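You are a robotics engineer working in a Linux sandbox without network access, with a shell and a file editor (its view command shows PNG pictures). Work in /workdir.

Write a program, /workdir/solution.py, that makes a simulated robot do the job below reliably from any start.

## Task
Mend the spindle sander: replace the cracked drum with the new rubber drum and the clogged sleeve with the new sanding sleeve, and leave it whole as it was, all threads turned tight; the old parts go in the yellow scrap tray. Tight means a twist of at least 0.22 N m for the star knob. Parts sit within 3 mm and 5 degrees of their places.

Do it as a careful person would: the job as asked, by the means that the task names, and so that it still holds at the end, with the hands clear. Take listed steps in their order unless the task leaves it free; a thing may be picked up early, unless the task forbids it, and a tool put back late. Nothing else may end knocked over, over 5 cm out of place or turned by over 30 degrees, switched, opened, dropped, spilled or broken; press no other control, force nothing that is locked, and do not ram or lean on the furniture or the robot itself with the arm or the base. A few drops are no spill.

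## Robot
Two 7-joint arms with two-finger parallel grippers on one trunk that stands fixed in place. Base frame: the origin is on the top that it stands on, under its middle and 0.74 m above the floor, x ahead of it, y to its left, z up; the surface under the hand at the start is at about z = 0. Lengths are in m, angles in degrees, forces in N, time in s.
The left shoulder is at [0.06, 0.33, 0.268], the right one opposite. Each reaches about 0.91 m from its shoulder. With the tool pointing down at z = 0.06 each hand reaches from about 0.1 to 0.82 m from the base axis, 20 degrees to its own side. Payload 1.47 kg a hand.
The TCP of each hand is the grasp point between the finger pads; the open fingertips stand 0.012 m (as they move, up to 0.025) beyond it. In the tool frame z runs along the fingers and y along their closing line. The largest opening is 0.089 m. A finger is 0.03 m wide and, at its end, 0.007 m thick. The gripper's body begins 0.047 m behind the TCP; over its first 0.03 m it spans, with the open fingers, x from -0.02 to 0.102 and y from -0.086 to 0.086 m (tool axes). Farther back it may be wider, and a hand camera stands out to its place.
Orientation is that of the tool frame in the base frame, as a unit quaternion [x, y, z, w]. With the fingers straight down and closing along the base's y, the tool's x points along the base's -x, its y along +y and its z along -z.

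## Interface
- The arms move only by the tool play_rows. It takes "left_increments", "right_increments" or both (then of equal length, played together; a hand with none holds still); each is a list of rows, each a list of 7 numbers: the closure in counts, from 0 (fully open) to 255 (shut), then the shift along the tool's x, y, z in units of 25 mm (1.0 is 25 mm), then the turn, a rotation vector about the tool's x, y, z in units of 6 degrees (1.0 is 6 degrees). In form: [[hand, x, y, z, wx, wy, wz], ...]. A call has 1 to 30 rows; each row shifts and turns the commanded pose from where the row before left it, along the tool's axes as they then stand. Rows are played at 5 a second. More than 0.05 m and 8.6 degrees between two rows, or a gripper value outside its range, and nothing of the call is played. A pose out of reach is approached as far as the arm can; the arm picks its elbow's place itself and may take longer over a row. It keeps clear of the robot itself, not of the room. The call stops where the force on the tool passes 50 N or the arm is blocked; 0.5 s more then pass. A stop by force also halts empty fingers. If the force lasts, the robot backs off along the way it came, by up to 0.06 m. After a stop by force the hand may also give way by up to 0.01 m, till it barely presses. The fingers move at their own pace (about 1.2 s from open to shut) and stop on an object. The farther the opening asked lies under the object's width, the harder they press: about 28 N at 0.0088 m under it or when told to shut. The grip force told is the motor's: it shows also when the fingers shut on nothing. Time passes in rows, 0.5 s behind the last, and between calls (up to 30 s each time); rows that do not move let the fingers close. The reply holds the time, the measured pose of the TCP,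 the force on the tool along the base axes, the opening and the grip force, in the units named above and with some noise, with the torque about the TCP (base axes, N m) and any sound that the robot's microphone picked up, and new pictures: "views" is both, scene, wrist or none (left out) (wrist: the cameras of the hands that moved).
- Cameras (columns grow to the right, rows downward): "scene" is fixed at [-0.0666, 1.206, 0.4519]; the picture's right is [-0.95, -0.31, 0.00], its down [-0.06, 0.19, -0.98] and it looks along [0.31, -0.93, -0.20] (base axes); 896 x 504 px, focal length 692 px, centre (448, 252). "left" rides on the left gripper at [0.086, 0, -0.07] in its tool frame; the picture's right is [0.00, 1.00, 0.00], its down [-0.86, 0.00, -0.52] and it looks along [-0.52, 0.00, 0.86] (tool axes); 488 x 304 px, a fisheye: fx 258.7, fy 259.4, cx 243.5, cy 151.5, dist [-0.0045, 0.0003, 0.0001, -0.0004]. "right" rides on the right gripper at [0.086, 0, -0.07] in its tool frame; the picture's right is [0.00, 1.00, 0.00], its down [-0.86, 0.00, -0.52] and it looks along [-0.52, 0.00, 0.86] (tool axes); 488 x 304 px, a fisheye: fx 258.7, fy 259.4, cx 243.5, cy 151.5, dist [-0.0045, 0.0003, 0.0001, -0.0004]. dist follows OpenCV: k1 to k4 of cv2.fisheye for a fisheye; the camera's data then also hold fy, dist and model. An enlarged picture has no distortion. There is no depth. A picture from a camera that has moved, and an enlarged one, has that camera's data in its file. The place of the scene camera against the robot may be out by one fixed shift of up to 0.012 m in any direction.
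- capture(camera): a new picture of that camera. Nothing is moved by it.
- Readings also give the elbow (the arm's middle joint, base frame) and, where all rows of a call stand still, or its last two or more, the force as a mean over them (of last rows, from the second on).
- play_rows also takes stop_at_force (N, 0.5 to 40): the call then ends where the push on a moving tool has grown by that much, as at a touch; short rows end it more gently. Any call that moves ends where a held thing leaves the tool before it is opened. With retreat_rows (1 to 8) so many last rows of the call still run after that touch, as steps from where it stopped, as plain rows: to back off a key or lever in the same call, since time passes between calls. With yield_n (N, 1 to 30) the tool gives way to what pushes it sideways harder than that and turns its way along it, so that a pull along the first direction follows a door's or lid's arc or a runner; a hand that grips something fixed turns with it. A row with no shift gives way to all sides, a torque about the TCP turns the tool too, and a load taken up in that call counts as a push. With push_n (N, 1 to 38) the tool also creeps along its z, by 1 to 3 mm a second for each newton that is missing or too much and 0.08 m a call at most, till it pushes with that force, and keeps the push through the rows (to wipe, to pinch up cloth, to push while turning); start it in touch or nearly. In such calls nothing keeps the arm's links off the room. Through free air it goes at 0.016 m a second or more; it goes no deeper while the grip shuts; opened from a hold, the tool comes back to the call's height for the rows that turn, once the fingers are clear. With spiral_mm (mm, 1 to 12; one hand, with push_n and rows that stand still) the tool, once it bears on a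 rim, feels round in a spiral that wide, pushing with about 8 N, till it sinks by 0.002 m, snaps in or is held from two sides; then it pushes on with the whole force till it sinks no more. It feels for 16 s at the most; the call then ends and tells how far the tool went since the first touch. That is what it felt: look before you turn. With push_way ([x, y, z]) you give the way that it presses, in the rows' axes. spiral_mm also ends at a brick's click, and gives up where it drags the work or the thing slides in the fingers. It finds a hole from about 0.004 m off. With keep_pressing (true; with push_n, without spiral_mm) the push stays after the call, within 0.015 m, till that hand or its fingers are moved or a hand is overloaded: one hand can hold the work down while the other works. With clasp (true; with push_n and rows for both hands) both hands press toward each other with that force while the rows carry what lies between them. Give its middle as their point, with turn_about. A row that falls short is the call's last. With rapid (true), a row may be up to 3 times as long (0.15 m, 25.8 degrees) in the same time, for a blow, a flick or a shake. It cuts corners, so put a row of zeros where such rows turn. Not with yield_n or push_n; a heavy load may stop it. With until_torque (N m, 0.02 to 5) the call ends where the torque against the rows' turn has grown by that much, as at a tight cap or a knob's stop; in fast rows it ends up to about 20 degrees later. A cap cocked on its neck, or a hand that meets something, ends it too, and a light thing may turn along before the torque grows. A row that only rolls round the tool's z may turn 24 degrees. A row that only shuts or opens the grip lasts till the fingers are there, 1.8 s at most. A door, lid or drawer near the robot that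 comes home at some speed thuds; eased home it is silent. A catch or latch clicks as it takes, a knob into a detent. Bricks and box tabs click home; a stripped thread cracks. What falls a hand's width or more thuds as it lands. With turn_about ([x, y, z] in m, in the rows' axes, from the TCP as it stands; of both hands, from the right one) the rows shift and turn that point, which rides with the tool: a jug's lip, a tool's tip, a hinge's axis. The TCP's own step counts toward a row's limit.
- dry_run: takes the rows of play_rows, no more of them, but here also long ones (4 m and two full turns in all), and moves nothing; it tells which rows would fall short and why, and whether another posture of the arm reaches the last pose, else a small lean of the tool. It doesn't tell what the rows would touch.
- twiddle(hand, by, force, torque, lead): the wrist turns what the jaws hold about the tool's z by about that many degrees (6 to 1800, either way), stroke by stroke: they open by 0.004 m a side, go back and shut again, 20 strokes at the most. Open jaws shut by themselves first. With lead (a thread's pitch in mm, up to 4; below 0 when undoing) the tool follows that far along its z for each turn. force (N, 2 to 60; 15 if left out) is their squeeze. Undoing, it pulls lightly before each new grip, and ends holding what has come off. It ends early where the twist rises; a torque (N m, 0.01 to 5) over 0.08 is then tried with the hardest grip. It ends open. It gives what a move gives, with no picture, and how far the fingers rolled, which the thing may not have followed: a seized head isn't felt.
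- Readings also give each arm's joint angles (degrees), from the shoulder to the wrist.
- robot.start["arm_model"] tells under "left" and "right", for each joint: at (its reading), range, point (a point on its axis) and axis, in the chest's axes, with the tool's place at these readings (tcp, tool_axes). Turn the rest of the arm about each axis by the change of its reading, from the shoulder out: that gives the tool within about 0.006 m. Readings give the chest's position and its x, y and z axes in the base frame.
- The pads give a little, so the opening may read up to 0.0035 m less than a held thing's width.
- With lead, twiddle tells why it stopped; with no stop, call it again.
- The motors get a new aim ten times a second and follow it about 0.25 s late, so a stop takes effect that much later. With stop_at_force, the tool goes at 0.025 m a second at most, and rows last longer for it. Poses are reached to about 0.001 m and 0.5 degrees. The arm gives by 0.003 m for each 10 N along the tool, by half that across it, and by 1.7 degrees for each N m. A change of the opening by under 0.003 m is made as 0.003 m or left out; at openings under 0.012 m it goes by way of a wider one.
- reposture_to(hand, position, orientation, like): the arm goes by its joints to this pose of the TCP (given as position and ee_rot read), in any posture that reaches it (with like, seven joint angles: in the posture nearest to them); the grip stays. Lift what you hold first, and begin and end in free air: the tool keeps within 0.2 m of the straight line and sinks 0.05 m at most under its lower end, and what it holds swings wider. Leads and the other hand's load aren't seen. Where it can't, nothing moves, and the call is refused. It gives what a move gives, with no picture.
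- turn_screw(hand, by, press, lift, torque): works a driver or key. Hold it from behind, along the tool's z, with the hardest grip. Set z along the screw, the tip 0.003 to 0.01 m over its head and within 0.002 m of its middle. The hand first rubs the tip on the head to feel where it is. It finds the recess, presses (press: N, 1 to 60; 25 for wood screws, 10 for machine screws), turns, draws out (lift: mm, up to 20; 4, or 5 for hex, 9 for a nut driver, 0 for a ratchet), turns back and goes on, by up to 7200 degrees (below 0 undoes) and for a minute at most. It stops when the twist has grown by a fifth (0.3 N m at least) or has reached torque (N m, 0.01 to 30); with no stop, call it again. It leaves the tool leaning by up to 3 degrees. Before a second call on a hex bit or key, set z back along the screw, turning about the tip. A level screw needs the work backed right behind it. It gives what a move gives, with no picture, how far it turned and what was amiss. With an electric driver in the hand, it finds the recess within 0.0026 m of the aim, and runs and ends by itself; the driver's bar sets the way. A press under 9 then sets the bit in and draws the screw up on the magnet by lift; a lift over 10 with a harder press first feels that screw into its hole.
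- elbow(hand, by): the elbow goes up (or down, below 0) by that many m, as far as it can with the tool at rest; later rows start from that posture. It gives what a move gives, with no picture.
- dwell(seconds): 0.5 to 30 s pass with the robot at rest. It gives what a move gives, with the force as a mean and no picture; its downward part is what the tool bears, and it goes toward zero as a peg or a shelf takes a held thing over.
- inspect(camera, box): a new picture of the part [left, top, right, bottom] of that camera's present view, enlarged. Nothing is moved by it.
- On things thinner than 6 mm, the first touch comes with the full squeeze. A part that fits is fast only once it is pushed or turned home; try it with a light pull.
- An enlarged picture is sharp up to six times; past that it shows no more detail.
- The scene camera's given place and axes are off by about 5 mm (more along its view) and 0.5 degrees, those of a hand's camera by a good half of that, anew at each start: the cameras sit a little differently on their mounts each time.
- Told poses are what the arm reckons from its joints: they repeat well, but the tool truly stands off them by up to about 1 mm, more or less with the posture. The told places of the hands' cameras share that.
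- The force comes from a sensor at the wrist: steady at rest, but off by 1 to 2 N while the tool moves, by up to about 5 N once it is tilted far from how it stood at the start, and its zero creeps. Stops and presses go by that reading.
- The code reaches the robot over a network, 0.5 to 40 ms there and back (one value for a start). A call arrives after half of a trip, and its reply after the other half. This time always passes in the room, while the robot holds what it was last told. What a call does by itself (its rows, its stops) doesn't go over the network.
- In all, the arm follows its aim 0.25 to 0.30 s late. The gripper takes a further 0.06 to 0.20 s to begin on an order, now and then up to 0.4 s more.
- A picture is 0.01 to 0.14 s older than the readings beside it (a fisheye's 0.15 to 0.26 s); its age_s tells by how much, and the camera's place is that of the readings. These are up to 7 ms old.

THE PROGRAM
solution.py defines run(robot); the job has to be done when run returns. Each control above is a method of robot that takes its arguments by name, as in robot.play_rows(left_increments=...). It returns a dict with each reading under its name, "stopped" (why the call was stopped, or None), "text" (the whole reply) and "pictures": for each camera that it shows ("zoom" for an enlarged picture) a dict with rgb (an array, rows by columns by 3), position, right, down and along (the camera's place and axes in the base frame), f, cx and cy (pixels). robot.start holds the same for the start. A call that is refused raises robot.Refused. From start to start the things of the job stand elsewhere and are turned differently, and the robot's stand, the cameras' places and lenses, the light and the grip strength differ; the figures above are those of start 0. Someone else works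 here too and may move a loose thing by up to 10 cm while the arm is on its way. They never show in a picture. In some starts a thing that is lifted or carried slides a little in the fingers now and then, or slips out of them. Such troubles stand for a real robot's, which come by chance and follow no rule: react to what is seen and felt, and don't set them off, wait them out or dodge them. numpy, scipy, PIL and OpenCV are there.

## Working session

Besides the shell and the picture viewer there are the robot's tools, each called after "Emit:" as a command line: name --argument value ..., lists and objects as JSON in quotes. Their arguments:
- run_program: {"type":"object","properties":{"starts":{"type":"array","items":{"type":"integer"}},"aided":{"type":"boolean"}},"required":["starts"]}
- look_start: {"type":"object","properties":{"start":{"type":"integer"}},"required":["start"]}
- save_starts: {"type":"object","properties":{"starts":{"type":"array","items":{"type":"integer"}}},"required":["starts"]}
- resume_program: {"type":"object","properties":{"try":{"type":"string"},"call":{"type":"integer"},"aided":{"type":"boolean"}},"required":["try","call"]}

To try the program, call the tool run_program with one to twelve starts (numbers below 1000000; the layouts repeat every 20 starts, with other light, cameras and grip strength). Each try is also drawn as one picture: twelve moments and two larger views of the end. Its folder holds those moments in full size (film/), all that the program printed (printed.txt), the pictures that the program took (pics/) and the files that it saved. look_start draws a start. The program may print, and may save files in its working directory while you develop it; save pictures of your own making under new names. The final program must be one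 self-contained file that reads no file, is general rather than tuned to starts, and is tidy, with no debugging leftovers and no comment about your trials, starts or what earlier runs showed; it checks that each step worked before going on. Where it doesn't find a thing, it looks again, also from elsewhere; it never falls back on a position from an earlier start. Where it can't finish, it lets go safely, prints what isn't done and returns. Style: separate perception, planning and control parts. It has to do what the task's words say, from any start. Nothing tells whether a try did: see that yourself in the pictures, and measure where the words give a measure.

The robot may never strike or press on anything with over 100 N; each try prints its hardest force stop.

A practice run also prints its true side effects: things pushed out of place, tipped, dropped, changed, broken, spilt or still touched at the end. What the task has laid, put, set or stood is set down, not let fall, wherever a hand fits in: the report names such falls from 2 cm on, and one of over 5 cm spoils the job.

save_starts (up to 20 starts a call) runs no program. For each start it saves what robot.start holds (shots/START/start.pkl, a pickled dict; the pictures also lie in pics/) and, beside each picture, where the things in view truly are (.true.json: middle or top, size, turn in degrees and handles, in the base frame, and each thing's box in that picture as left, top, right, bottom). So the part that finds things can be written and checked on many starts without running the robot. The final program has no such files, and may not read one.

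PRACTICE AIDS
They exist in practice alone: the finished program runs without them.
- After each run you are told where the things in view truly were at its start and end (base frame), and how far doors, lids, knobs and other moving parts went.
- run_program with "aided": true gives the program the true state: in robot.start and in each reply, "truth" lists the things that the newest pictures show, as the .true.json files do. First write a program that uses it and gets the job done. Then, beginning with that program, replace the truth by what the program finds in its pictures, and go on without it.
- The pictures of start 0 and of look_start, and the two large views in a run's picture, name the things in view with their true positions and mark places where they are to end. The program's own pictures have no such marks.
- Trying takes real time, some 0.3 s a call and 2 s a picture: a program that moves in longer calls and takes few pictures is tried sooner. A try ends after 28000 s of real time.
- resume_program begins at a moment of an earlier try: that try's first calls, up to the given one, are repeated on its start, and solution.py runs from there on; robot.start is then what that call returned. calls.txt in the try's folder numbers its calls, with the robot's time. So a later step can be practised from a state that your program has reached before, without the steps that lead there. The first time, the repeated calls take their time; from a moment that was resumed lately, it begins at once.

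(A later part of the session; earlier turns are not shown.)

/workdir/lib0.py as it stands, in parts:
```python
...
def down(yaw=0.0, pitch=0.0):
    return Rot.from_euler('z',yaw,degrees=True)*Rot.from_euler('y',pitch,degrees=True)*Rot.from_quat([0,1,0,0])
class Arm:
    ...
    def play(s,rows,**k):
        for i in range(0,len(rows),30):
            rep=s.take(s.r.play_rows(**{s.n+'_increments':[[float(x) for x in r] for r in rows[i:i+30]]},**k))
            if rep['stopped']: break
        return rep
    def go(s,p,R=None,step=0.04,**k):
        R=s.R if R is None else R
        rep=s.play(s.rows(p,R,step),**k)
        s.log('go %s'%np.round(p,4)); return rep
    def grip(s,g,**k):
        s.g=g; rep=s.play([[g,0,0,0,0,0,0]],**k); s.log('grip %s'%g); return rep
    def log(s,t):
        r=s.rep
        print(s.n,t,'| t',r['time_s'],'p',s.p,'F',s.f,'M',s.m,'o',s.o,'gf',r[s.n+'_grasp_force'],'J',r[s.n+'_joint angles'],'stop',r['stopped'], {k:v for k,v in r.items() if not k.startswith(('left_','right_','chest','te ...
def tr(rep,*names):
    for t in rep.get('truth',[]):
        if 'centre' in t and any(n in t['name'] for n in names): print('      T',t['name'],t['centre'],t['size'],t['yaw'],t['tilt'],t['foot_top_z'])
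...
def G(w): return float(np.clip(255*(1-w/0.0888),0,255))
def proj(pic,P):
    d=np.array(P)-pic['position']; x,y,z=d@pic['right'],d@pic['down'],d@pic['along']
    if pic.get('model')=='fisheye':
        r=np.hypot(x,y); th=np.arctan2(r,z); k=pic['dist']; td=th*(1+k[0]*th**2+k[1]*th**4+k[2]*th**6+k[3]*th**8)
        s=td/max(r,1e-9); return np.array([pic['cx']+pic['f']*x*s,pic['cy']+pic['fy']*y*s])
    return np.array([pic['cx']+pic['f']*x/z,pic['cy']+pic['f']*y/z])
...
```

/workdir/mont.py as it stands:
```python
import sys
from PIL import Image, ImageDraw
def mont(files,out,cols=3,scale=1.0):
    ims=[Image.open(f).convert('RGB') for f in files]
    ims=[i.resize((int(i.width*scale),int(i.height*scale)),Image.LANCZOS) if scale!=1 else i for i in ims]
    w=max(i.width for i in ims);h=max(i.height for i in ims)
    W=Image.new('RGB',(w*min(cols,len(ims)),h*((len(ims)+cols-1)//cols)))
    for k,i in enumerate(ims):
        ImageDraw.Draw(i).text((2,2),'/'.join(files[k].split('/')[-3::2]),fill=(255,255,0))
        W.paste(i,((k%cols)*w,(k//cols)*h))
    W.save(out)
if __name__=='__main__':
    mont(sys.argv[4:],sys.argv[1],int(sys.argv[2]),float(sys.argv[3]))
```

View /tmp/a.png

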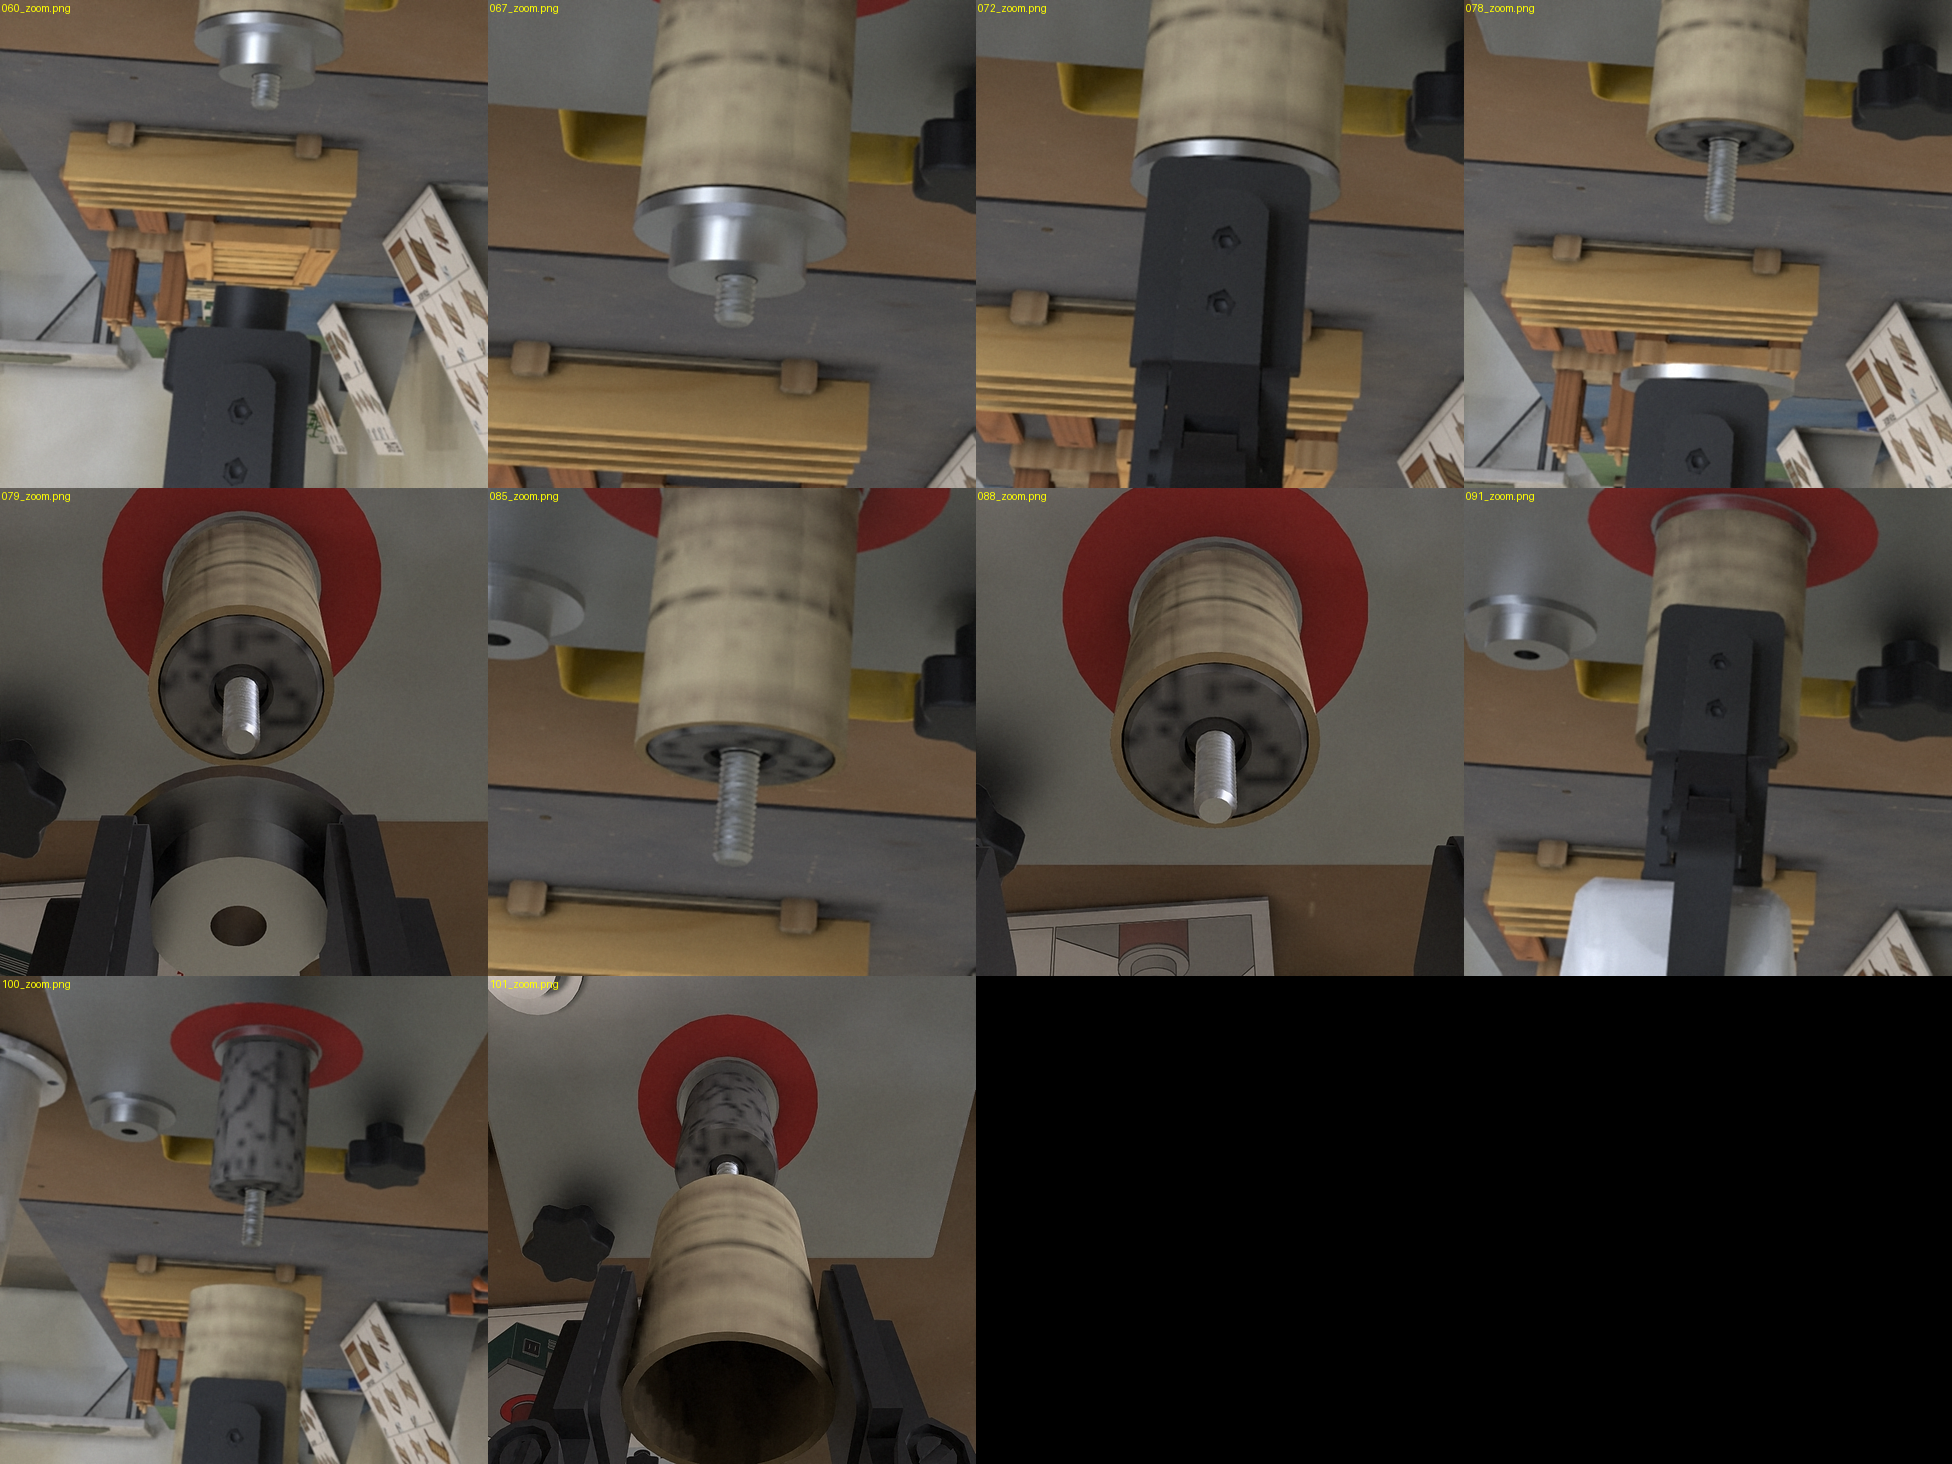

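```bash
cd /workdir; tail -4 runs/005_start6/calls.txt; python3 - <<'E'
s=open('/workdir/lib0.py').read()
a=s.index("        print(s.n,t,'| t'"); b=s.index('\n',a)
s=s[:a]+"""        ex={k:v for k,v in r.items() if not k.startswith(('left_','right_','chest','text','pictures','time_s','stopped','truth')) and 'joints allow' not in k}
        print(s.n[0],t,'| t',r['time_s'],'p',s.p,'F',s.f,'M',s.m,'o',s.o,'gf',r[s.n+'_grasp_force'],(r['stopped'] or '')[:200], ex or '')"""+s[b:]
open('/workdir/lib0.py','w').write(s)
E
cat lib0.py > solution.py; cat >> solution.py <<'E'
def run(robot):
    L=Arm(robot,'left');R=Arm(robot,'right'); R.g=G(0.04)
    S=np.array([0.265,-0.07,0])
    pic=robot.capture(camera='left')['pictures']['left']
    def side(z=0.16,h=45): 
        r=robot.inspect(camera='left',box=box(z,h)); tr(r,'clogged','cracked')
    def box(z,h):
        u=proj(pic,S+[0,0,z]); return [int(u[0]-h),int(u[1]-h),int(u[0]+h),int(u[1]+h)]
    R.go([0.30,-0.325,0.26]); R.go([0.30,-0.325,0.075]); R.go([0.30,-0.325,0.045],step=0.002,stop_at_force=3)
    R.grip(G(0.06)); R.go([0.30,-0.325,0.26])
    R.go(S+[0,0,0.24]); robot.inspect(camera='right',box=[170,80,320,230])
    R.go(S+[0,0,0.16],step=0.01); R.grip(255)
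    for dz in (0.002,0.005,0.01,0.02,0.04,0.06,0.11): R.go(S+[0,0,0.16+dz],step=0.005)
    side(0.16,60)
    robot.inspect(camera='right',box=[170,50,320,270])
    R.go([0.235,-0.325,0.27]); R.go([0.235,-0.325,0.075]); R.go([0.235,-0.325,0.045],step=0.002,stop_at_force=3)
    R.grip(G(0.06)); R.go([0.235,-0.325,0.26],views='wrist')
    R.go(S+[0,0,0.24]); robot.inspect(camera='right',box=[170,50,320,200])
    side(0.17,22)
    R.go([0.257,-0.15,0.3])
    L.go([0.30,0.25,0.32],down(-45)); L.go([0.257,0.128,0.25],down(0)); L.go([0.257,0.128,0.12],views='wrist'); robot.inspect(camera='left',box=[170,50,320,200])
    L.go([0.257,0.128,0.25],down(0)); L.go([0.2,0.204,0.2],down(-30),views='wrist');  L.go([0.159,0.204,0.12],down(-30),views='wrist'); robot.inspect(camera='left',box=[170,50,320,200]); print(L.rep['text'])
E
```

```text
81 308.2 s play_rows
82 311.6 s play_rows
83 311.6 s inspect
84 311.6 s inspect
```

Emit:
resume_program --try "005_start6" --call 82 --aided true

```text
start 6: the program ran to its end; ended at 374 s after 38 calls; force stops 0; side effects: ss old drum was dropped, not set down; picture: runs/006_start6/film.png
truly, at the start (base frame, m): new rubber drum middle [0.159, 0.204, 0.03], turned -138.0 degrees; new sanding sleeve middle [0.257, 0.128, 0.03], turned 165.0 degrees; clamp washer middle [0.265, -0.07, 0.17], turned -90.0 degrees; star knob middle [0.265, -0.07, 0.189], turned -90.0 degrees; clogged sleeve middle [0.265, -0.07, 0.134], turned -90.0 degrees; yellow scrap tray top [0.27, -0.325, 0.004], turned -90.0 degrees; leaflet middle [0.575, -0.244, 0.133], turned -85.0 degrees; spindle sander middle [0.27, -0.07, 0.093], turned -90.0 degrees; yellow scrap tray middle [0.27, -0.325, 0.018], turned -90.0 degrees
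truly, at the end (base frame, m): new rubber drum middle [0.159, 0.204, 0.03], turned -138.0 degrees; new sanding sleeve middle [0.257, 0.128, 0.03], turned 165.0 degrees; clamp washer middle [0.201, -0.15, 0.106], turned -90.0 degrees; star knob middle [0.33, -0.15, 0.113], turned 91.0 degrees; cracked drum middle [0.235, -0.325, 0.034], turned -90.0 degrees; clogged sleeve middle [0.302, -0.325, 0.034], turned -90.0 degrees; yellow scrap tray top [0.27, -0.325, 0.004], turned -90.0 degrees; spindle sander middle [0.27, -0.07, 0.093], turned -90.0 degrees; yellow scrap tray middle [0.27, -0.325, 0.018], turned -90.0 degrees; leaflet middle [0.575, -0.244, 0.133], turned -85.0 degrees
0.01  0.02  0.01] o 0.0381 gf 27.2  
r grip 82.70270270270271 | t 359.4 p [ 0.2345 -0.324   0.212 ] F [ 0.  -0.1  0.3] M [ 0.01 -0.01  0.01] o 0.0599 gf 0.0  {'heard': 'thud'}
r go [ 0.235 -0.325  0.26 ] | t 360.4 p [ 0.2349 -0.3251  0.26  ] F [ 0.  -0.3  0.2] M [ 0.04 -0.02  0.  ] o 0.0599 gf 0.0  
r go [ 0.265 -0.07   0.24 ] | t 362.3 p [ 0.2653 -0.0707  0.2385] F [0.3 0.1 0.2] M [-0.02  0.02  0.  ] o 0.0599 gf 0.0  
      T cracked drum [0.235, -0.325, 0.034] [0.038, 0.038, 0.06] -90.0 0 [0.004, 0.064]
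      T clogged sleeve [0.302, -0.325, 0.034] [0.044, 0.044, 0.059] -90.0 0 [0.004, 0.063]
r go [ 0.257 -0.15   0.3  ] | t 363.6 p [ 0.2563 -0.1498  0.3003] F [0.2 0.1 0.5] M [-0.03  0.02  0.  ] o 0.0599 gf 0.1  
l go [0.3  0.25 0.32] | t 365.3 p [0.2998 0.2503 0.3198] F [-0.1 -0.1  0.6] M [ 0.01 -0.03  0.  ] o 0.0888 gf 0.1  
l go [0.257 0.128 0.25 ] | t 367.1 p [0.2562 0.1277 0.2501] F [-0.1  0.   0.5] M [ 0.   -0.01  0.  ] o 0.0888 gf 0.0  
l go [0.257 0.128 0.12 ] | t 368.5 p [0.2569 0.1275 0.1201] F [-0.3  0.   0.9] M [ 0.   -0.07  0.  ] o 0.0888 gf 0.0  
l go [0.257 0.128 0.25 ] | t 369.9 p [0.2574 0.1279 0.2508] F [-0.3 -0.2  0.5] M [ 0.03 -0.05  0.  ] o 0.0888 gf 0.1  
l go [0.2   0.204 0.2  ] | t 371.3 p [0.1995 0.2043 0.1997] F [-0.3  0.   0.3] M [ 0.01 -0.05 -0.01] o 0.0888 gf 0.0  
l go [0.159 0.204 0.12 ] | t 373.4 p [0.1634 0.2042 0.1288] F [-0.4 -0.1  0.5] M [ 0.02 -0.07  0.  ] o 0.0888 gf 0.1  {'left hand out of reach, approached as far as the arm can': "row 3 (row 3: the arm would meet the robot's body; short by 0.01 m and 0.0 degrees)"}
time_s: 373.4
left_position: [0.1634, 0.2042, 0.1288]
left_ee_rot: [0.259, 0.966, 0.003, 0.0]
left_contact_force: [-0.4, -0.1, 0.5]
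left_moment: [0.02, -0.07, 0.0]
left_opening: 0.0888
left_grasp_force: 0.1
left_joint angles: [48.3, -71.8, 3.2, 180.0, 3.0, 72.0, -161.6]
left_elbow: [-0.1172, 0.524, 0.4092]
left hand out of reach, approached as far as the arm can: row 3 (row 3: the arm would meet the robot's body; short by 0.01 m and 0.0 degrees)
right_position: [0.2565, -0.1495, 0.3001]
right_ee_rot: [-0.002, 1.0, 0.0, 0.001]
right_contact_force: [0.2, -0.1, 0.0]
right_moment: [0.0, 0.02, 0.0]
right_opening: 0.0599
right_grasp_force: 0.0
right_joint angles: [110.8, -64.5, -39.1, 137.5, -35.2, 99.0, -94.9]
right_elbow: [0.1789, -0.5488, 0.4309]
left joints allow a turn about the tool's z of: [0.0, -120.0]
chest position: [0.0002, 0.0, 0.2679]
chest axes: [[1.0, 0.0, 0.0], [0.0, 1.0, 0.0], [0.0, 0.0, 1.0]]
```

```bash
cd /workdir/runs/006_start6; head -24 printed.txt | cut -c1-330; cd pics; python3 /workdir/mont.py /tmp/a.png 4 1 *zoom.png *_right.png
```

```text
r go [ 0.3   -0.325  0.26 ] | t 313.6 p [ 0.2983 -0.3249  0.2592] F [0.2 0.2 0. ] M [-0.02  0.02 -0.01] o 0.0435 gf 8.8  
r go [ 0.3   -0.325  0.075] | t 315.2 p [ 0.3007 -0.3249  0.076 ] F [0.  0.3 0.1] M [-0.04  0.    0.  ] o 0.0435 gf 8.4  
r go [ 0.3   -0.325  0.045] | t 317.8 p [ 0.3007 -0.3254  0.0596] F [0.  0.3 0.6] M [-0.02  0.    0.  ] o 0.0435 gf 8.9 stopped in row 10 (right hand): the force on the tool changed by as much as was asked; the commanded pose now lies on the row's line, as far along as the tool got 
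r grip 82.70270270270271 | t 319.1 p [ 0.3007 -0.3254  0.0596] F [0.2 0.1 0.1] M [-0.02  0.03  0.  ] o 0.0599 gf 0.1  
r go [ 0.3   -0.325  0.26 ] | t 320.9 p [ 0.2999 -0.3245  0.2602] F [ 0.3 -0.4  0.3] M [0.06 0.03 0.  ] o 0.0599 gf 0.0  
r go [ 0.265 -0.07   0.24 ] | t 322.9 p [ 0.2652 -0.0697  0.2404] F [-0.3  0.1  0.4] M [ 0.   -0.05  0.01] o 0.0599 gf 0.1  
r go [ 0.265 -0.07   0.16 ] | t 325.3 p [ 0.2654 -0.0707  0.1603] F [0.  0.3 0.3] M [-0.04  0.    0.  ] o 0.0599 gf 0.1  
r grip 255 | t 327.4 p [ 0.2655 -0.0706  0.1602] F [ 0.2 -0.1  0.5] M [0.02 0.04 0.  ] o 0.0381 gf 27.5  
r go [ 0.265 -0.07   0.162] | t 328.1 p [ 0.2653 -0.0699  0.1613] F [ 0.1  0.1 -0.7] M [-0.03  0.02  0.01] o 0.0381 gf 26.9  
r go [ 0.265 -0.07   0.165] | t 328.9 p [ 0.2647 -0.0697  0.1653] F [ 0.4 -0.4 -0.6] M [-0.04 -0.01 -0.01] o 0.0381 gf 27.2  
r go [ 0.265 -0.07   0.17 ] | t 329.7 p [ 0.2658 -0.0702  0.1699] F [ 0.1  0.  -0.5] M [ 0.    0.01 -0.01] o 0.0381 gf 26.6  
r go [ 0.265 -0.07   0.18 ] | t 330.8 p [ 0.2645 -0.07    0.18  ] F [ 1.9 -0.8 -1.1] M [ 0.   -0.02 -0.01] o 0.0381 gf 27.4  
r go [ 0.265 -0.07   0.2  ] | t 332.4 p [ 0.2647 -0.0701  0.2006] F [ 0.5 -0.1 -0.4] M [0.   0.03 0.  ] o 0.0381 gf 27.1  
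r go [ 0.265 -0.07   0.22 ] | t 333.8 p [ 0.2645 -0.0698  0.2198] F [ 0.   0.1 -0.6] M [-0.02  0.   -0.01] o 0.0381 gf 26.9  
r go [ 0.265 -0.07   0.27 ] | t 336.5 p [ 0.2659 -0.0699  0.2703] F [ 0.2  0.  -0.5] M [0.   0.02 0.  ] o 0.0381 gf 27.0  
      T cracked drum [0.266, -0.07, 0.244] [0.038, 0.038, 0.06] -90.0 0 [0.214, 0.274]
      T clogged sleeve [0.302, -0.325, 0.034] [0.044, 0.044, 0.059] -90.0 0 [0.004, 0.063]
r go [ 0.235 -0.325  0.27 ] | t 338.6 p [ 0.2337 -0.3252  0.2709] F [ 0.2 -0.4 -0.3] M [0.04 0.01 0.  ] o 0.0381 gf 27.0  
r go [ 0.235 -0.325  0.075] | t 339.5 p [ 0.2345 -0.324   0.2117] F [ 0.1 -0.1 -0.3] M [0.01 0.   0.  ] o 0.0381 gf 26.8  {'right hand out of reach, approached as far as the arm can': "row 2 (row 2: the arm would meet the robot's body; short by 0.02 m and 0.0 degrees)"}
r go [ 0.235 -0.325  0.045] | t 358.0 p [ 0.2345 -0.324   0.212 ] F [ 0.2  0.  -0.4] M [-0.01  0.02  0.01] o 0.0381 gf 27.2  
r grip 82.70270270270271 | t 359.4 p [ 0.2345 -0.324   0.212 ] F [ 0.  -0.1  0.3] M [ 0.01 -0.01  0.01] o 0.0599 gf 0.0  {'heard': 'thud'}
r go [ 0.235 -0.325  0.26 ] | t 360.4 p [ 0.2349 -0.3251  0.26  ] F [ 0.  -0.3  0.2] M [ 0.04 -0.02  0.  ] o 0.0599 gf 0.0  
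r go [ 0.265 -0.07   0.24 ] | t 362.3 p [ 0.2653 -0.0707  0.2385] F [0.3 0.1 0.2] M [-0.02  0.02  0.  ] o 0.0599 gf 0.0  
      T cracked drum [0.235, -0.325, 0.034] [0.038, 0.038, 0.06] -90.0 0 [0.004, 0.064]
```

View /tmp/a.png

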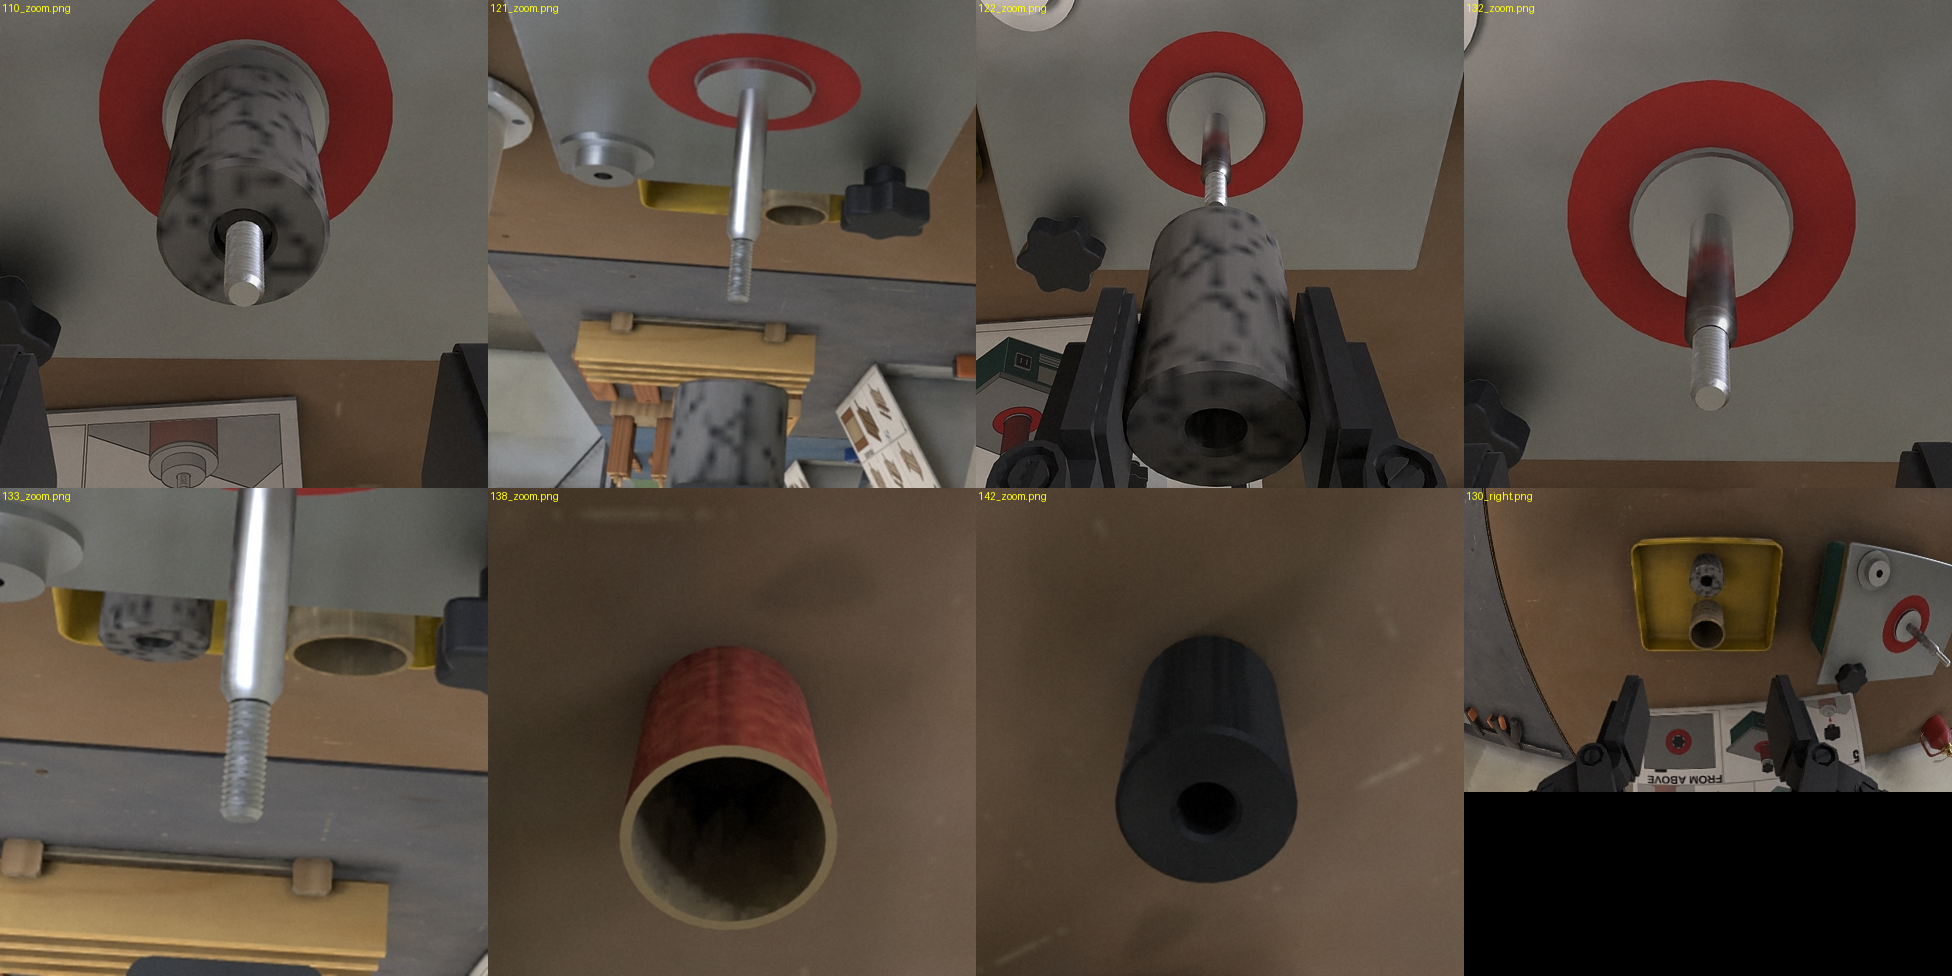

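```bash
cd /workdir; tail -9 runs/006_start6/calls.txt; cat >> lib0.py <<'E'
class Arm2(Arm):
    """tracks the commanded pose"""
    def __init__(s,robot,name):
        super().__init__(robot,name); s.cp=s.p.copy(); s.cR=s.R
    def rows2(s,p,R,step=0.04,ang=8.0,p0=None,R0=None):
        p0=s.cp if p0 is None else p0; R0=s.cR if R0 is None else R0
        d=np.array(p)-p0; rv=(R0.inv()*R).as_rotvec()
        n=max(1,int(np.ceil(max(np.linalg.norm(d)/step,np.degrees(np.linalg.norm(rv))/ang))))
        out=[];Rk=R0
        for k in range(n):
            out.append([s.g]+list(Rk.inv().apply(d/n)/0.025)+list(np.degrees(rv/n)/6))
            Rk=Rk*Rot.from_rotvec(rv/n)
        return out
    def go(s,p,R=None,step=0.04,still=0,**k):
        R=s.cR if R is None else R
        rep=s.play(s.rows2(p,R,step)+[[s.g,0,0,0,0,0,0]]*still,**k)
        s.cp=np.array(p,float); s.cR=R
        if rep['stopped'] or any('out of reach' in x for x in rep) or 'push_n' in k or 'yield_n' in k: s.sync()
        s.log('go %s'%np.round(p,4)); print('       rot err',np.round(np.degrees((s.R*R.inv()).as_rotvec()),2)); return rep
    def sync(s): s.cp=s.p.copy(); s.cR=s.R
    def dry(s,way):
        rows=[];p0,R0=s.cp,s.cR
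        for p,R in way:
            rows+=s.rows2(p,R,9,90,p0,R0); p0,R0=np.array(p),R
        return s.r.dry_run(**{s.n+'_increments':[[float(x) for x in r] for r in rows]})
E
cat lib0.py > solution.py; cat >> solution.py <<'E'
import time
def run(robot):
    L=Arm2(robot,'left');R=Arm2(robot,'right'); R.g=G(0.06)
    S=np.array([0.265,-0.07,0])
    L.go([0.35,0.45,0.35],down(0))
    D=np.array([0.159,0.204,0])
    for yaw in (0,-45,-90,-135,-179,45,90):
        t=time.time()
        r=R.dry([([0.2,0.1,0.3],down(yaw)),(D+[0,0,0.2],down(yaw)),(D+[0,0,0.058],down(yaw))]); print('R',yaw,time.time()-t,{k:v for k,v in r.items() if k!='text'})
    for yaw in (0,45,90,135,179):
        r=L.dry([([0.25,0.2,0.3],down(yaw)),(D+[0,0,0.2],down(yaw)),(D+[0,0,0.058],down(yaw))]); print('L',yaw,r['text'])
    R.go([0.2,0.1,0.3],down(-45)); R.go(D+[0,0,0.15],down(-45))
    for i in range(3): R.go(D+[0,0,0.15],still=2)
    for i in range(3): R.go(R.cp+(D+[0,0,0.15]-R.p),still=2)
    R.go(D+[0,0,0.058],step=0.02); R.grip(255); R.go(D+[0,0,0.27]); R.go(S+[0,0,0.27],down(-45)); R.go(S+[0,0,0.25],still=2,views='wrist'); tr(R.rep,'new rubber')
    robot.inspect(camera='right',box=[170,50,320,270])
E
```

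```text
112 363.6 s play_rows
113 365.3 s play_rows
114 367.1 s play_rows
115 368.5 s play_rows
116 368.5 s inspect
117 369.9 s play_rows
118 371.3 s play_rows
119 373.4 s play_rows
120 373.5 s inspect
```

Emit:
resume_program --try "006_start6" --call 112 --aided true

```text
start 6: the program ran to its end; ended at 381 s after 27 calls; force stops 0; side effects: ss old drum was dropped, not set down; picture: runs/007_start6/film.png
truly, at the start (base frame, m): new rubber drum middle [0.159, 0.204, 0.03], turned -138.0 degrees; new sanding sleeve middle [0.257, 0.128, 0.03], turned 165.0 degrees; clamp washer middle [0.265, -0.07, 0.17], turned -90.0 degrees; star knob middle [0.265, -0.07, 0.189], turned -90.0 degrees; clogged sleeve middle [0.265, -0.07, 0.134], turned -90.0 degrees; yellow scrap tray top [0.27, -0.325, 0.004], turned -90.0 degrees; leaflet middle [0.575, -0.244, 0.133], turned -85.0 degrees; spindle sander middle [0.27, -0.07, 0.093], turned -90.0 degrees; yellow scrap tray middle [0.27, -0.325, 0.018], turned -90.0 degrees
truly, at the end (base frame, m): new rubber drum middle [0.159, 0.204, 0.03], turned -138.0 degrees; new sanding sleeve middle [0.257, 0.128, 0.03], turned 165.0 degrees; clamp washer middle [0.201, -0.15, 0.106], turned -90.0 degrees; star knob middle [0.33, -0.15, 0.113], turned 91.0 degrees; cracked drum middle [0.235, -0.325, 0.034], turned -90.0 degrees; clogged sleeve middle [0.302, -0.325, 0.034], turned -90.0 degrees; yellow scrap tray top [0.27, -0.325, 0.004], turned -90.0 degrees; spindle sander middle [0.27, -0.07, 0.093], turned -90.0 degrees; yellow scrap tray middle [0.27, -0.325, 0.018], turned -90.0 degrees; leaflet middle [0.575, -0.244, 0.133], turned -85.0 degrees; oil can middle [0.63, 0.37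, 0.093], turned -70.0 degrees
15 ] | t 371.9 p [0.1696 0.1785 0.1819] F [ 0.4 -0.1  0. ] M [0.01 0.04 0.  ] o 0.0599 gf 0.1  {'right hand out of reach, approached as far as the arm can': 'row 1 (row 1: the arm would meet the other arm; short by 0.021 m and 0.0 degrees)'}
       rot err [0. 0. 0.]
r go [0.159 0.204 0.15 ] | t 372.7 p [0.1696 0.1785 0.1819] F [0.6 0.  0.1] M [-0.01  0.08  0.  ] o 0.0599 gf 0.1  {'right hand out of reach, approached as far as the arm can': 'row 1 (row 1: the arm would meet the other arm; short by 0.021 m and 0.0 degrees)'}
       rot err [0. 0. 0.]
r go [0.159 0.204 0.15 ] | t 373.4 p [0.1696 0.1785 0.1819] F [ 0.5 -0.2  0.1] M [0.02 0.05 0.  ] o 0.0599 gf 0.0  {'right hand out of reach, approached as far as the arm can': 'row 1 (row 1: the arm would meet the other arm; short by 0.021 m and 0.0 degrees)'}
       rot err [0. 0. 0.]
r go [0.159 0.204 0.15 ] | t 374.2 p [0.1696 0.1785 0.1819] F [0.4 0.  0. ] M [-0.01  0.05  0.  ] o 0.0599 gf 0.0  {'right hand out of reach, approached as far as the arm can': 'row 1 (row 1: the arm would meet the other arm; short by 0.021 m and 0.0 degrees)'}
       rot err [0. 0. 0.]
r go [0.159 0.204 0.15 ] | t 374.9 p [0.1696 0.1785 0.1819] F [0.4 0.  0. ] M [-0.01  0.05  0.  ] o 0.0599 gf 0.1  {'right hand out of reach, approached as far as the arm can': 'row 1 (row 1: the arm would meet the other arm; short by 0.021 m and 0.0 degrees)'}
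       rot err [0. 0. 0.]
r go [0.159 0.204 0.058] | t 375.7 p [0.1687 0.1799 0.1777] F [ 0.1 -0.2  0.2] M [0.02 0.01 0.  ] o 0.0599 gf 0.1  {'right hand out of reach, approached as far as the arm can': 'row 1 (row 1: the arm would meet the other arm; short by 0.014 m and 0.0 degrees)'}
       rot err [-0.06  0.15 -0.  ]
r grip 255 | t 377.3 p [0.1688 0.1798 0.1776] F [0.2 0.1 0. ] M [-0.02  0.02  0.  ] o 0.0 gf 22.9  
r go [0.159 0.204 0.27 ] | t 378.0 p [0.1688 0.1798 0.1776] F [0.3 0.  0.1] M [-0.01  0.03  0.  ] o 0.0 gf 22.7  {'right hand out of reach, approached as far as the arm can': 'row 1 (row 1: the arm would meet the other arm; short by 0.032 m and 0.0 degrees)'}
       rot err [0. 0. 0.]
r go [ 0.265 -0.07   0.27 ] | t 380.2 p [ 0.2645 -0.0703  0.2704] F [0.5 0.4 0.1] M [-0.08  0.07  0.  ] o 0.0 gf 22.6  
       rot err [ 0.11 -0.04 -0.03]
r go [ 0.265 -0.07   0.25 ] | t 381.4 p [ 0.2647 -0.0704  0.2509] F [0.2 0.1 0.2] M [-0.02  0.02  0.01] o 0.0 gf 23.1  
       rot err [-0.15 -0.06 -0.03]
      T new rubber drum [0.159, 0.204, 0.03] [0.038, 0.038, 0.06] -138.0 0 [0.0, 0.06]
```

```bash
cd /workdir/runs/007_start6; head -40 printed.txt | cut -c1-700
```

```text
l go [0.35 0.45 0.35] | t 366.5 p [0.3495 0.4501 0.35  ] F [-0.1  0.   0.6] M [ 0.   -0.02  0.  ] o 0.0888 gf 0.1  
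       rot err [0.11 0.11 0.  ]
R 0 0.40307021141052246 {'stopped': None, 'every row is in reach': '', 'truth': [{'name': 'new rubber drum', 'centre': [0.159, 0.204, 0.03], 'size': [0.038, 0.038, 0.06], 'yaw': -138.0, 'tilt': 0, 'foot_top_z': [0.0, 0.06]}, {'name': 'new sanding sleeve', 'centre': [0.257, 0.128, 0.03], 'size': [0.044, 0.044, 0.059], 'yaw': 165.0, 'tilt': 0, 'foot_top_z': [0.0, 0.059]}, {'name': 'clamp washer', 'centre': [0.201, -0.15, 0.106], 'size': [0.044, 0.042, 0.012], 'yaw': -90.0, 'tilt': 0, 'foot_top_z': [0.1, 0.112]}, {'name': 'star knob', 'centre': [0.33, -0.15, 0.113], 'size': [0.042, 0.039, 0.026], 'yaw': 91.0, 'tilt': 0, 'foot_top_z': [0.1, 0.126]}, {'name': 'cracked drum', 'centre': [0.235, -0.
R -45 0.38719677925109863 {'stopped': None, 'right hand would fall short': 'row 2, 3 (row 2: the arm would meet the other arm; short by 0.023 m and 0.0 degrees; no clear posture reaches the last pose from here; it does with the tool turned by [0.0, 15.0, 0.0] degrees about the base axes)', 'truth': [{'name': 'new rubber drum', 'centre': [0.159, 0.204, 0.03], 'size': [0.038, 0.038, 0.06], 'yaw': -138.0, 'tilt': 0, 'foot_top_z': [0.0, 0.06]}, {'name': 'new sanding sleeve', 'centre': [0.257, 0.128, 0.03], 'size': [0.044, 0.044, 0.059], 'yaw': 165.0, 'tilt': 0, 'foot_top_z': [0.0, 0.059]}, {'name': 'clamp washer', 'centre': [0.201, -0.15, 0.106], 'size': [0.044, 0.042, 0.012], 'yaw': -90.0, 'til
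R -90 0.09909796714782715 {'stopped': None, 'every row is in reach': '', 'truth': [{'name': 'new rubber drum', 'centre': [0.159, 0.204, 0.03], 'size': [0.038, 0.038, 0.06], 'yaw': -138.0, 'tilt': 0, 'foot_top_z': [0.0, 0.06]}, {'name': 'new sanding sleeve', 'centre': [0.257, 0.128, 0.03], 'size': [0.044, 0.044, 0.059], 'yaw': 165.0, 'tilt': 0, 'foot_top_z': [0.0, 0.059]}, {'name': 'clamp washer', 'centre': [0.201, -0.15, 0.106], 'size': [0.044, 0.042, 0.012], 'yaw': -90.0, 'tilt': 0, 'foot_top_z': [0.1, 0.112]}, {'name': 'star knob', 'centre': [0.33, -0.15, 0.113], 'size': [0.042, 0.039, 0.026], 'yaw': 91.0, 'tilt': 0, 'foot_top_z': [0.1, 0.126]}, {'name': 'cracked drum', 'centre': [0.235, -
R -135 0.10526418685913086 {'stopped': None, 'every row is in reach': '', 'truth': [{'name': 'new rubber drum', 'centre': [0.159, 0.204, 0.03], 'size': [0.038, 0.038, 0.06], 'yaw': -138.0, 'tilt': 0, 'foot_top_z': [0.0, 0.06]}, {'name': 'new sanding sleeve', 'centre': [0.257, 0.128, 0.03], 'size': [0.044, 0.044, 0.059], 'yaw': 165.0, 'tilt': 0, 'foot_top_z': [0.0, 0.059]}, {'name': 'clamp washer', 'centre': [0.201, -0.15, 0.106], 'size': [0.044, 0.042, 0.012], 'yaw': -90.0, 'tilt': 0, 'foot_top_z': [0.1, 0.112]}, {'name': 'star knob', 'centre': [0.33, -0.15, 0.113], 'size': [0.042, 0.039, 0.026], 'yaw': 91.0, 'tilt': 0, 'foot_top_z': [0.1, 0.126]}, {'name': 'cracked drum', 'centre': [0.235, 
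R -179 0.10745692253112793 {'stopped': None, 'every row is in reach': '', 'truth': [{'name': 'new rubber drum', 'centre': [0.159, 0.204, 0.03], 'size': [0.038, 0.038, 0.06], 'yaw': -138.0, 'tilt': 0, 'foot_top_z': [0.0, 0.06]}, {'name': 'new sanding sleeve', 'centre': [0.257, 0.128, 0.03], 'size': [0.044, 0.044, 0.059], 'yaw': 165.0, 'tilt': 0, 'foot_top_z': [0.0, 0.059]}, {'name': 'clamp washer', 'centre': [0.201, -0.15, 0.106], 'size': [0.044, 0.042, 0.012], 'yaw': -90.0, 'tilt': 0, 'foot_top_z': [0.1, 0.112]}, {'name': 'star knob', 'centre': [0.33, -0.15, 0.113], 'size': [0.042, 0.039, 0.026], 'yaw': 91.0, 'tilt': 0, 'foot_top_z': [0.1, 0.126]}, {'name': 'cracked drum', 'centre': [0.235, 
R 45 0.3865630626678467 {'stopped': None, 'every row is in reach': '', 'truth': [{'name': 'new rubber drum', 'centre': [0.159, 0.204, 0.03], 'size': [0.038, 0.038, 0.06], 'yaw': -138.0, 'tilt': 0, 'foot_top_z': [0.0, 0.06]}, {'name': 'new sanding sleeve', 'centre': [0.257, 0.128, 0.03], 'size': [0.044, 0.044, 0.059], 'yaw': 165.0, 'tilt': 0, 'foot_top_z': [0.0, 0.059]}, {'name': 'clamp washer', 'centre': [0.201, -0.15, 0.106], 'size': [0.044, 0.042, 0.012], 'yaw': -90.0, 'tilt': 0, 'foot_top_z': [0.1, 0.112]}, {'name': 'star knob', 'centre': [0.33, -0.15, 0.113], 'size': [0.042, 0.039, 0.026], 'yaw': 91.0, 'tilt': 0, 'foot_top_z': [0.1, 0.126]}, {'name': 'cracked drum', 'centre': [0.235, -0.
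R 90 0.38668036460876465 {'stopped': None, 'right hand would fall short': 'row 2, 3 (row 2: joint 1, 7 at its end (1 is at the shoulder); short by 0.095 m and 0.0 degrees; another posture of the arm reaches the last pose)', 'truth': [{'name': 'new rubber drum', 'centre': [0.159, 0.204, 0.03], 'size': [0.038, 0.038, 0.06], 'yaw': -138.0, 'tilt': 0, 'foot_top_z': [0.0, 0.06]}, {'name': 'new sanding sleeve', 'centre': [0.257, 0.128, 0.03], 'size': [0.044, 0.044, 0.059], 'yaw': 165.0, 'tilt': 0, 'foot_top_z': [0.0, 0.059]}, {'name': 'clamp washer', 'centre': [0.201, -0.15, 0.106], 'size': [0.044, 0.042, 0.012], 'yaw': -90.0, 'tilt': 0, 'foot_top_z': [0.1, 0.112]}, {'name': 'star knob', 'centre':
L 0 left hand would fall short: row 3 (row 3: joint 2, 4 at its end (1 is at the shoulder); short by 0.009 m and 0.0 degrees; another posture of the arm reaches the last pose)
L 45 left hand would fall short: row 3 (row 3: joint 2, 4 at its end (1 is at the shoulder); short by 0.009 m and 0.0 degrees; another posture of the arm reaches the last pose)
L 90 left hand would fall short: row 3 (row 3: joint 2, 4 at its end (1 is at the shoulder); short by 0.009 m and 0.0 degrees; another posture of the arm reaches the last pose)
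L 135 left hand would fall short: row 4 (row 4: joint 2, 4 at its end (1 is at the shoulder); short by 0.009 m and 0.0 degrees; another posture of the arm reaches the last pose)
L 179 left hand would fall short: row 4 (row 4: joint 2, 4 at its end (1 is at the shoulder); short by 0.009 m and 0.0 degrees; another posture of the arm reaches the last pose)
r go [0.2 0.1 0.3] | t 369.0 p [0.2007 0.1002 0.2982] F [0.1 0.2 0. ] M [-0.03  0.01  0.01] o 0.0599 gf 0.0  
       rot err [-0.42  0.18 -0.03]
r go [0.159 0.204 0.15 ] | t 370.4 p [0.17   0.1785 0.1816] F [0.5 0.  0.2] M [-0.01  0.05  0.  ] o 0.0599 gf 0.0  {'right hand out of reach, approached as far as the arm can': 'row 4 (row 4: the arm would meet the other arm; short by 0.006 m and 0.0 degrees)'}
       rot err [-0.42  0.18 -0.03]
r go [0.159 0.204 0.15 ] | t 371.1 p [0.1696 0.1784 0.1818] F [0.4 0.  0. ] M [0.   0.04 0.  ] o 0.0599 gf 0.0  {'right hand out of reach, approached as far as the arm can': 'row 1 (row 1: the arm would meet the other arm; short by 0.021 m and 0.0 degrees)'}
       rot err [ 0.11 -0.04  0.  ]
r go [0.159 0.204 0.15 ] | t 371.9 p [0.1696 0.1785 0.1819] F [ 0.4 -0.1  0. ] M [0.01 0.04 0.  ] o 0.0599 gf 0.1  {'right hand out of reach, approached as far as the arm can': 'row 1 (row 1: the arm would meet the other arm; short by 0.021 m and 0.0 degrees)'}
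       rot err [0. 0. 0.]
r go [0.159 0.204 0.15 ] | t 372.7 p [0.1696 0.1785 0.1819] F [0.6 0.  0.1] M [-0.01  0.08  0.  ] o 0.0599 gf 0.1  {'right hand out of reach, approached as far as the arm can': 'row 1 (row 1: the arm would meet the other arm; short by 0.021 m and 0.0 degrees)'}
       rot err [0. 0. 0.]
r go [0.159 0.204 0.15 ] | t 373.4 p [0.1696 0.1785 0.1819] F [ 0.5 -0.2  0.1] M [0.02 0.05 0.  ] o 0.0599 gf 0.0  {'right hand out of reach, approached as far as the arm can': 'row 1 (row 1: the arm would meet the other arm; short by 0.021 m and 0.0 degrees)'}
       rot err [0. 0. 0.]
r go [0.159 0.204 0.15 ] | t 374.2 p [0.1696 0.1785 0.1819] F [0.4 0.  0. ] M [-0.01  0.05  0.  ] o 0.0599 gf 0.0  {'right hand out of reach, approached as far as the arm can': 'row 1 (row 1: the arm would meet the other arm; short by 0.021 m and 0.0 degrees)'}
       rot err [0. 0. 0.]
r go [0.159 0.204 0.15 ] | t 374.9 p [0.1696 0.1785 0.1819] F [0.4 0.  0. ] M [-0.01  0.05  0.  ] o 0.0599 gf 0.1  {'right hand out of reach, approached as far as the arm can': 'row 1 (row 1: the arm would meet the other arm; short by 0.021 m and 0.0 degrees)'}
       rot err [0. 0. 0.]
r go [0.159 0.204 0.058] | t 375.7 p [0.1687 0.1799 0.1777] F [ 0.1 -0.2  0.2] M [0.02 0.01 0.  ] o 0.0599 gf 0.1  {'right hand out of reach, approached as far as the arm can': 'row 1 (row 1: the arm would meet the other arm; short by 0.014 m and 0.0 degrees)'}
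       rot err [-0.06  0.15 -0.  ]
r grip 255 | t 377.3 p [0.1688 0.1798 0.1776] F [0.2 0.1 0. ] M [-0.02  0.02  0.  ] o 0.0 gf 22.9  
r go [0.159 0.204 0.27 ] | t 378.0 p [0.1688 0.1798 0.1776] F [0.3 0.  0.1] M [-0.01  0.03  0.  ] o 0.0 gf 22.7  {'right hand out of reach, approached as far as the arm can': 'row 1 (row 1: the arm would meet the other arm; short by 0.032 m and 0.0 degrees)'}
       rot err [0. 0. 0.]
r go [ 0.265 -0.07   0.27 ] | t 380.2 p [ 0.2645 -0.0703  0.2704] F [0.5 0.4 0.1] M [-0.08  0.07  0.  ] o 0.0 gf 22.6  
       rot err [ 0.11 -0.04 -0.03]
r go [ 0.265 -0.07   0.25 ] | t 381.4 p [ 0.2647 -0.0704  0.2509] F [0.2 0.1 0.2] M [-0.02  0.02  0.01] o 0.0 gf 23.1  
       rot err [-0.15 -0.06 -0.03]
      T new rubber drum [0.159, 0.204, 0.03] [0.038, 0.038, 0.06] -138.0 0 [0.0, 0.06]
```

```bash
cd /workdir; python3 mont.py /tmp/a.png 4 1 $(for s in $(seq 0 19); do echo shots/$s/pics/000_left.png; done)
```

```text
(no output)
```

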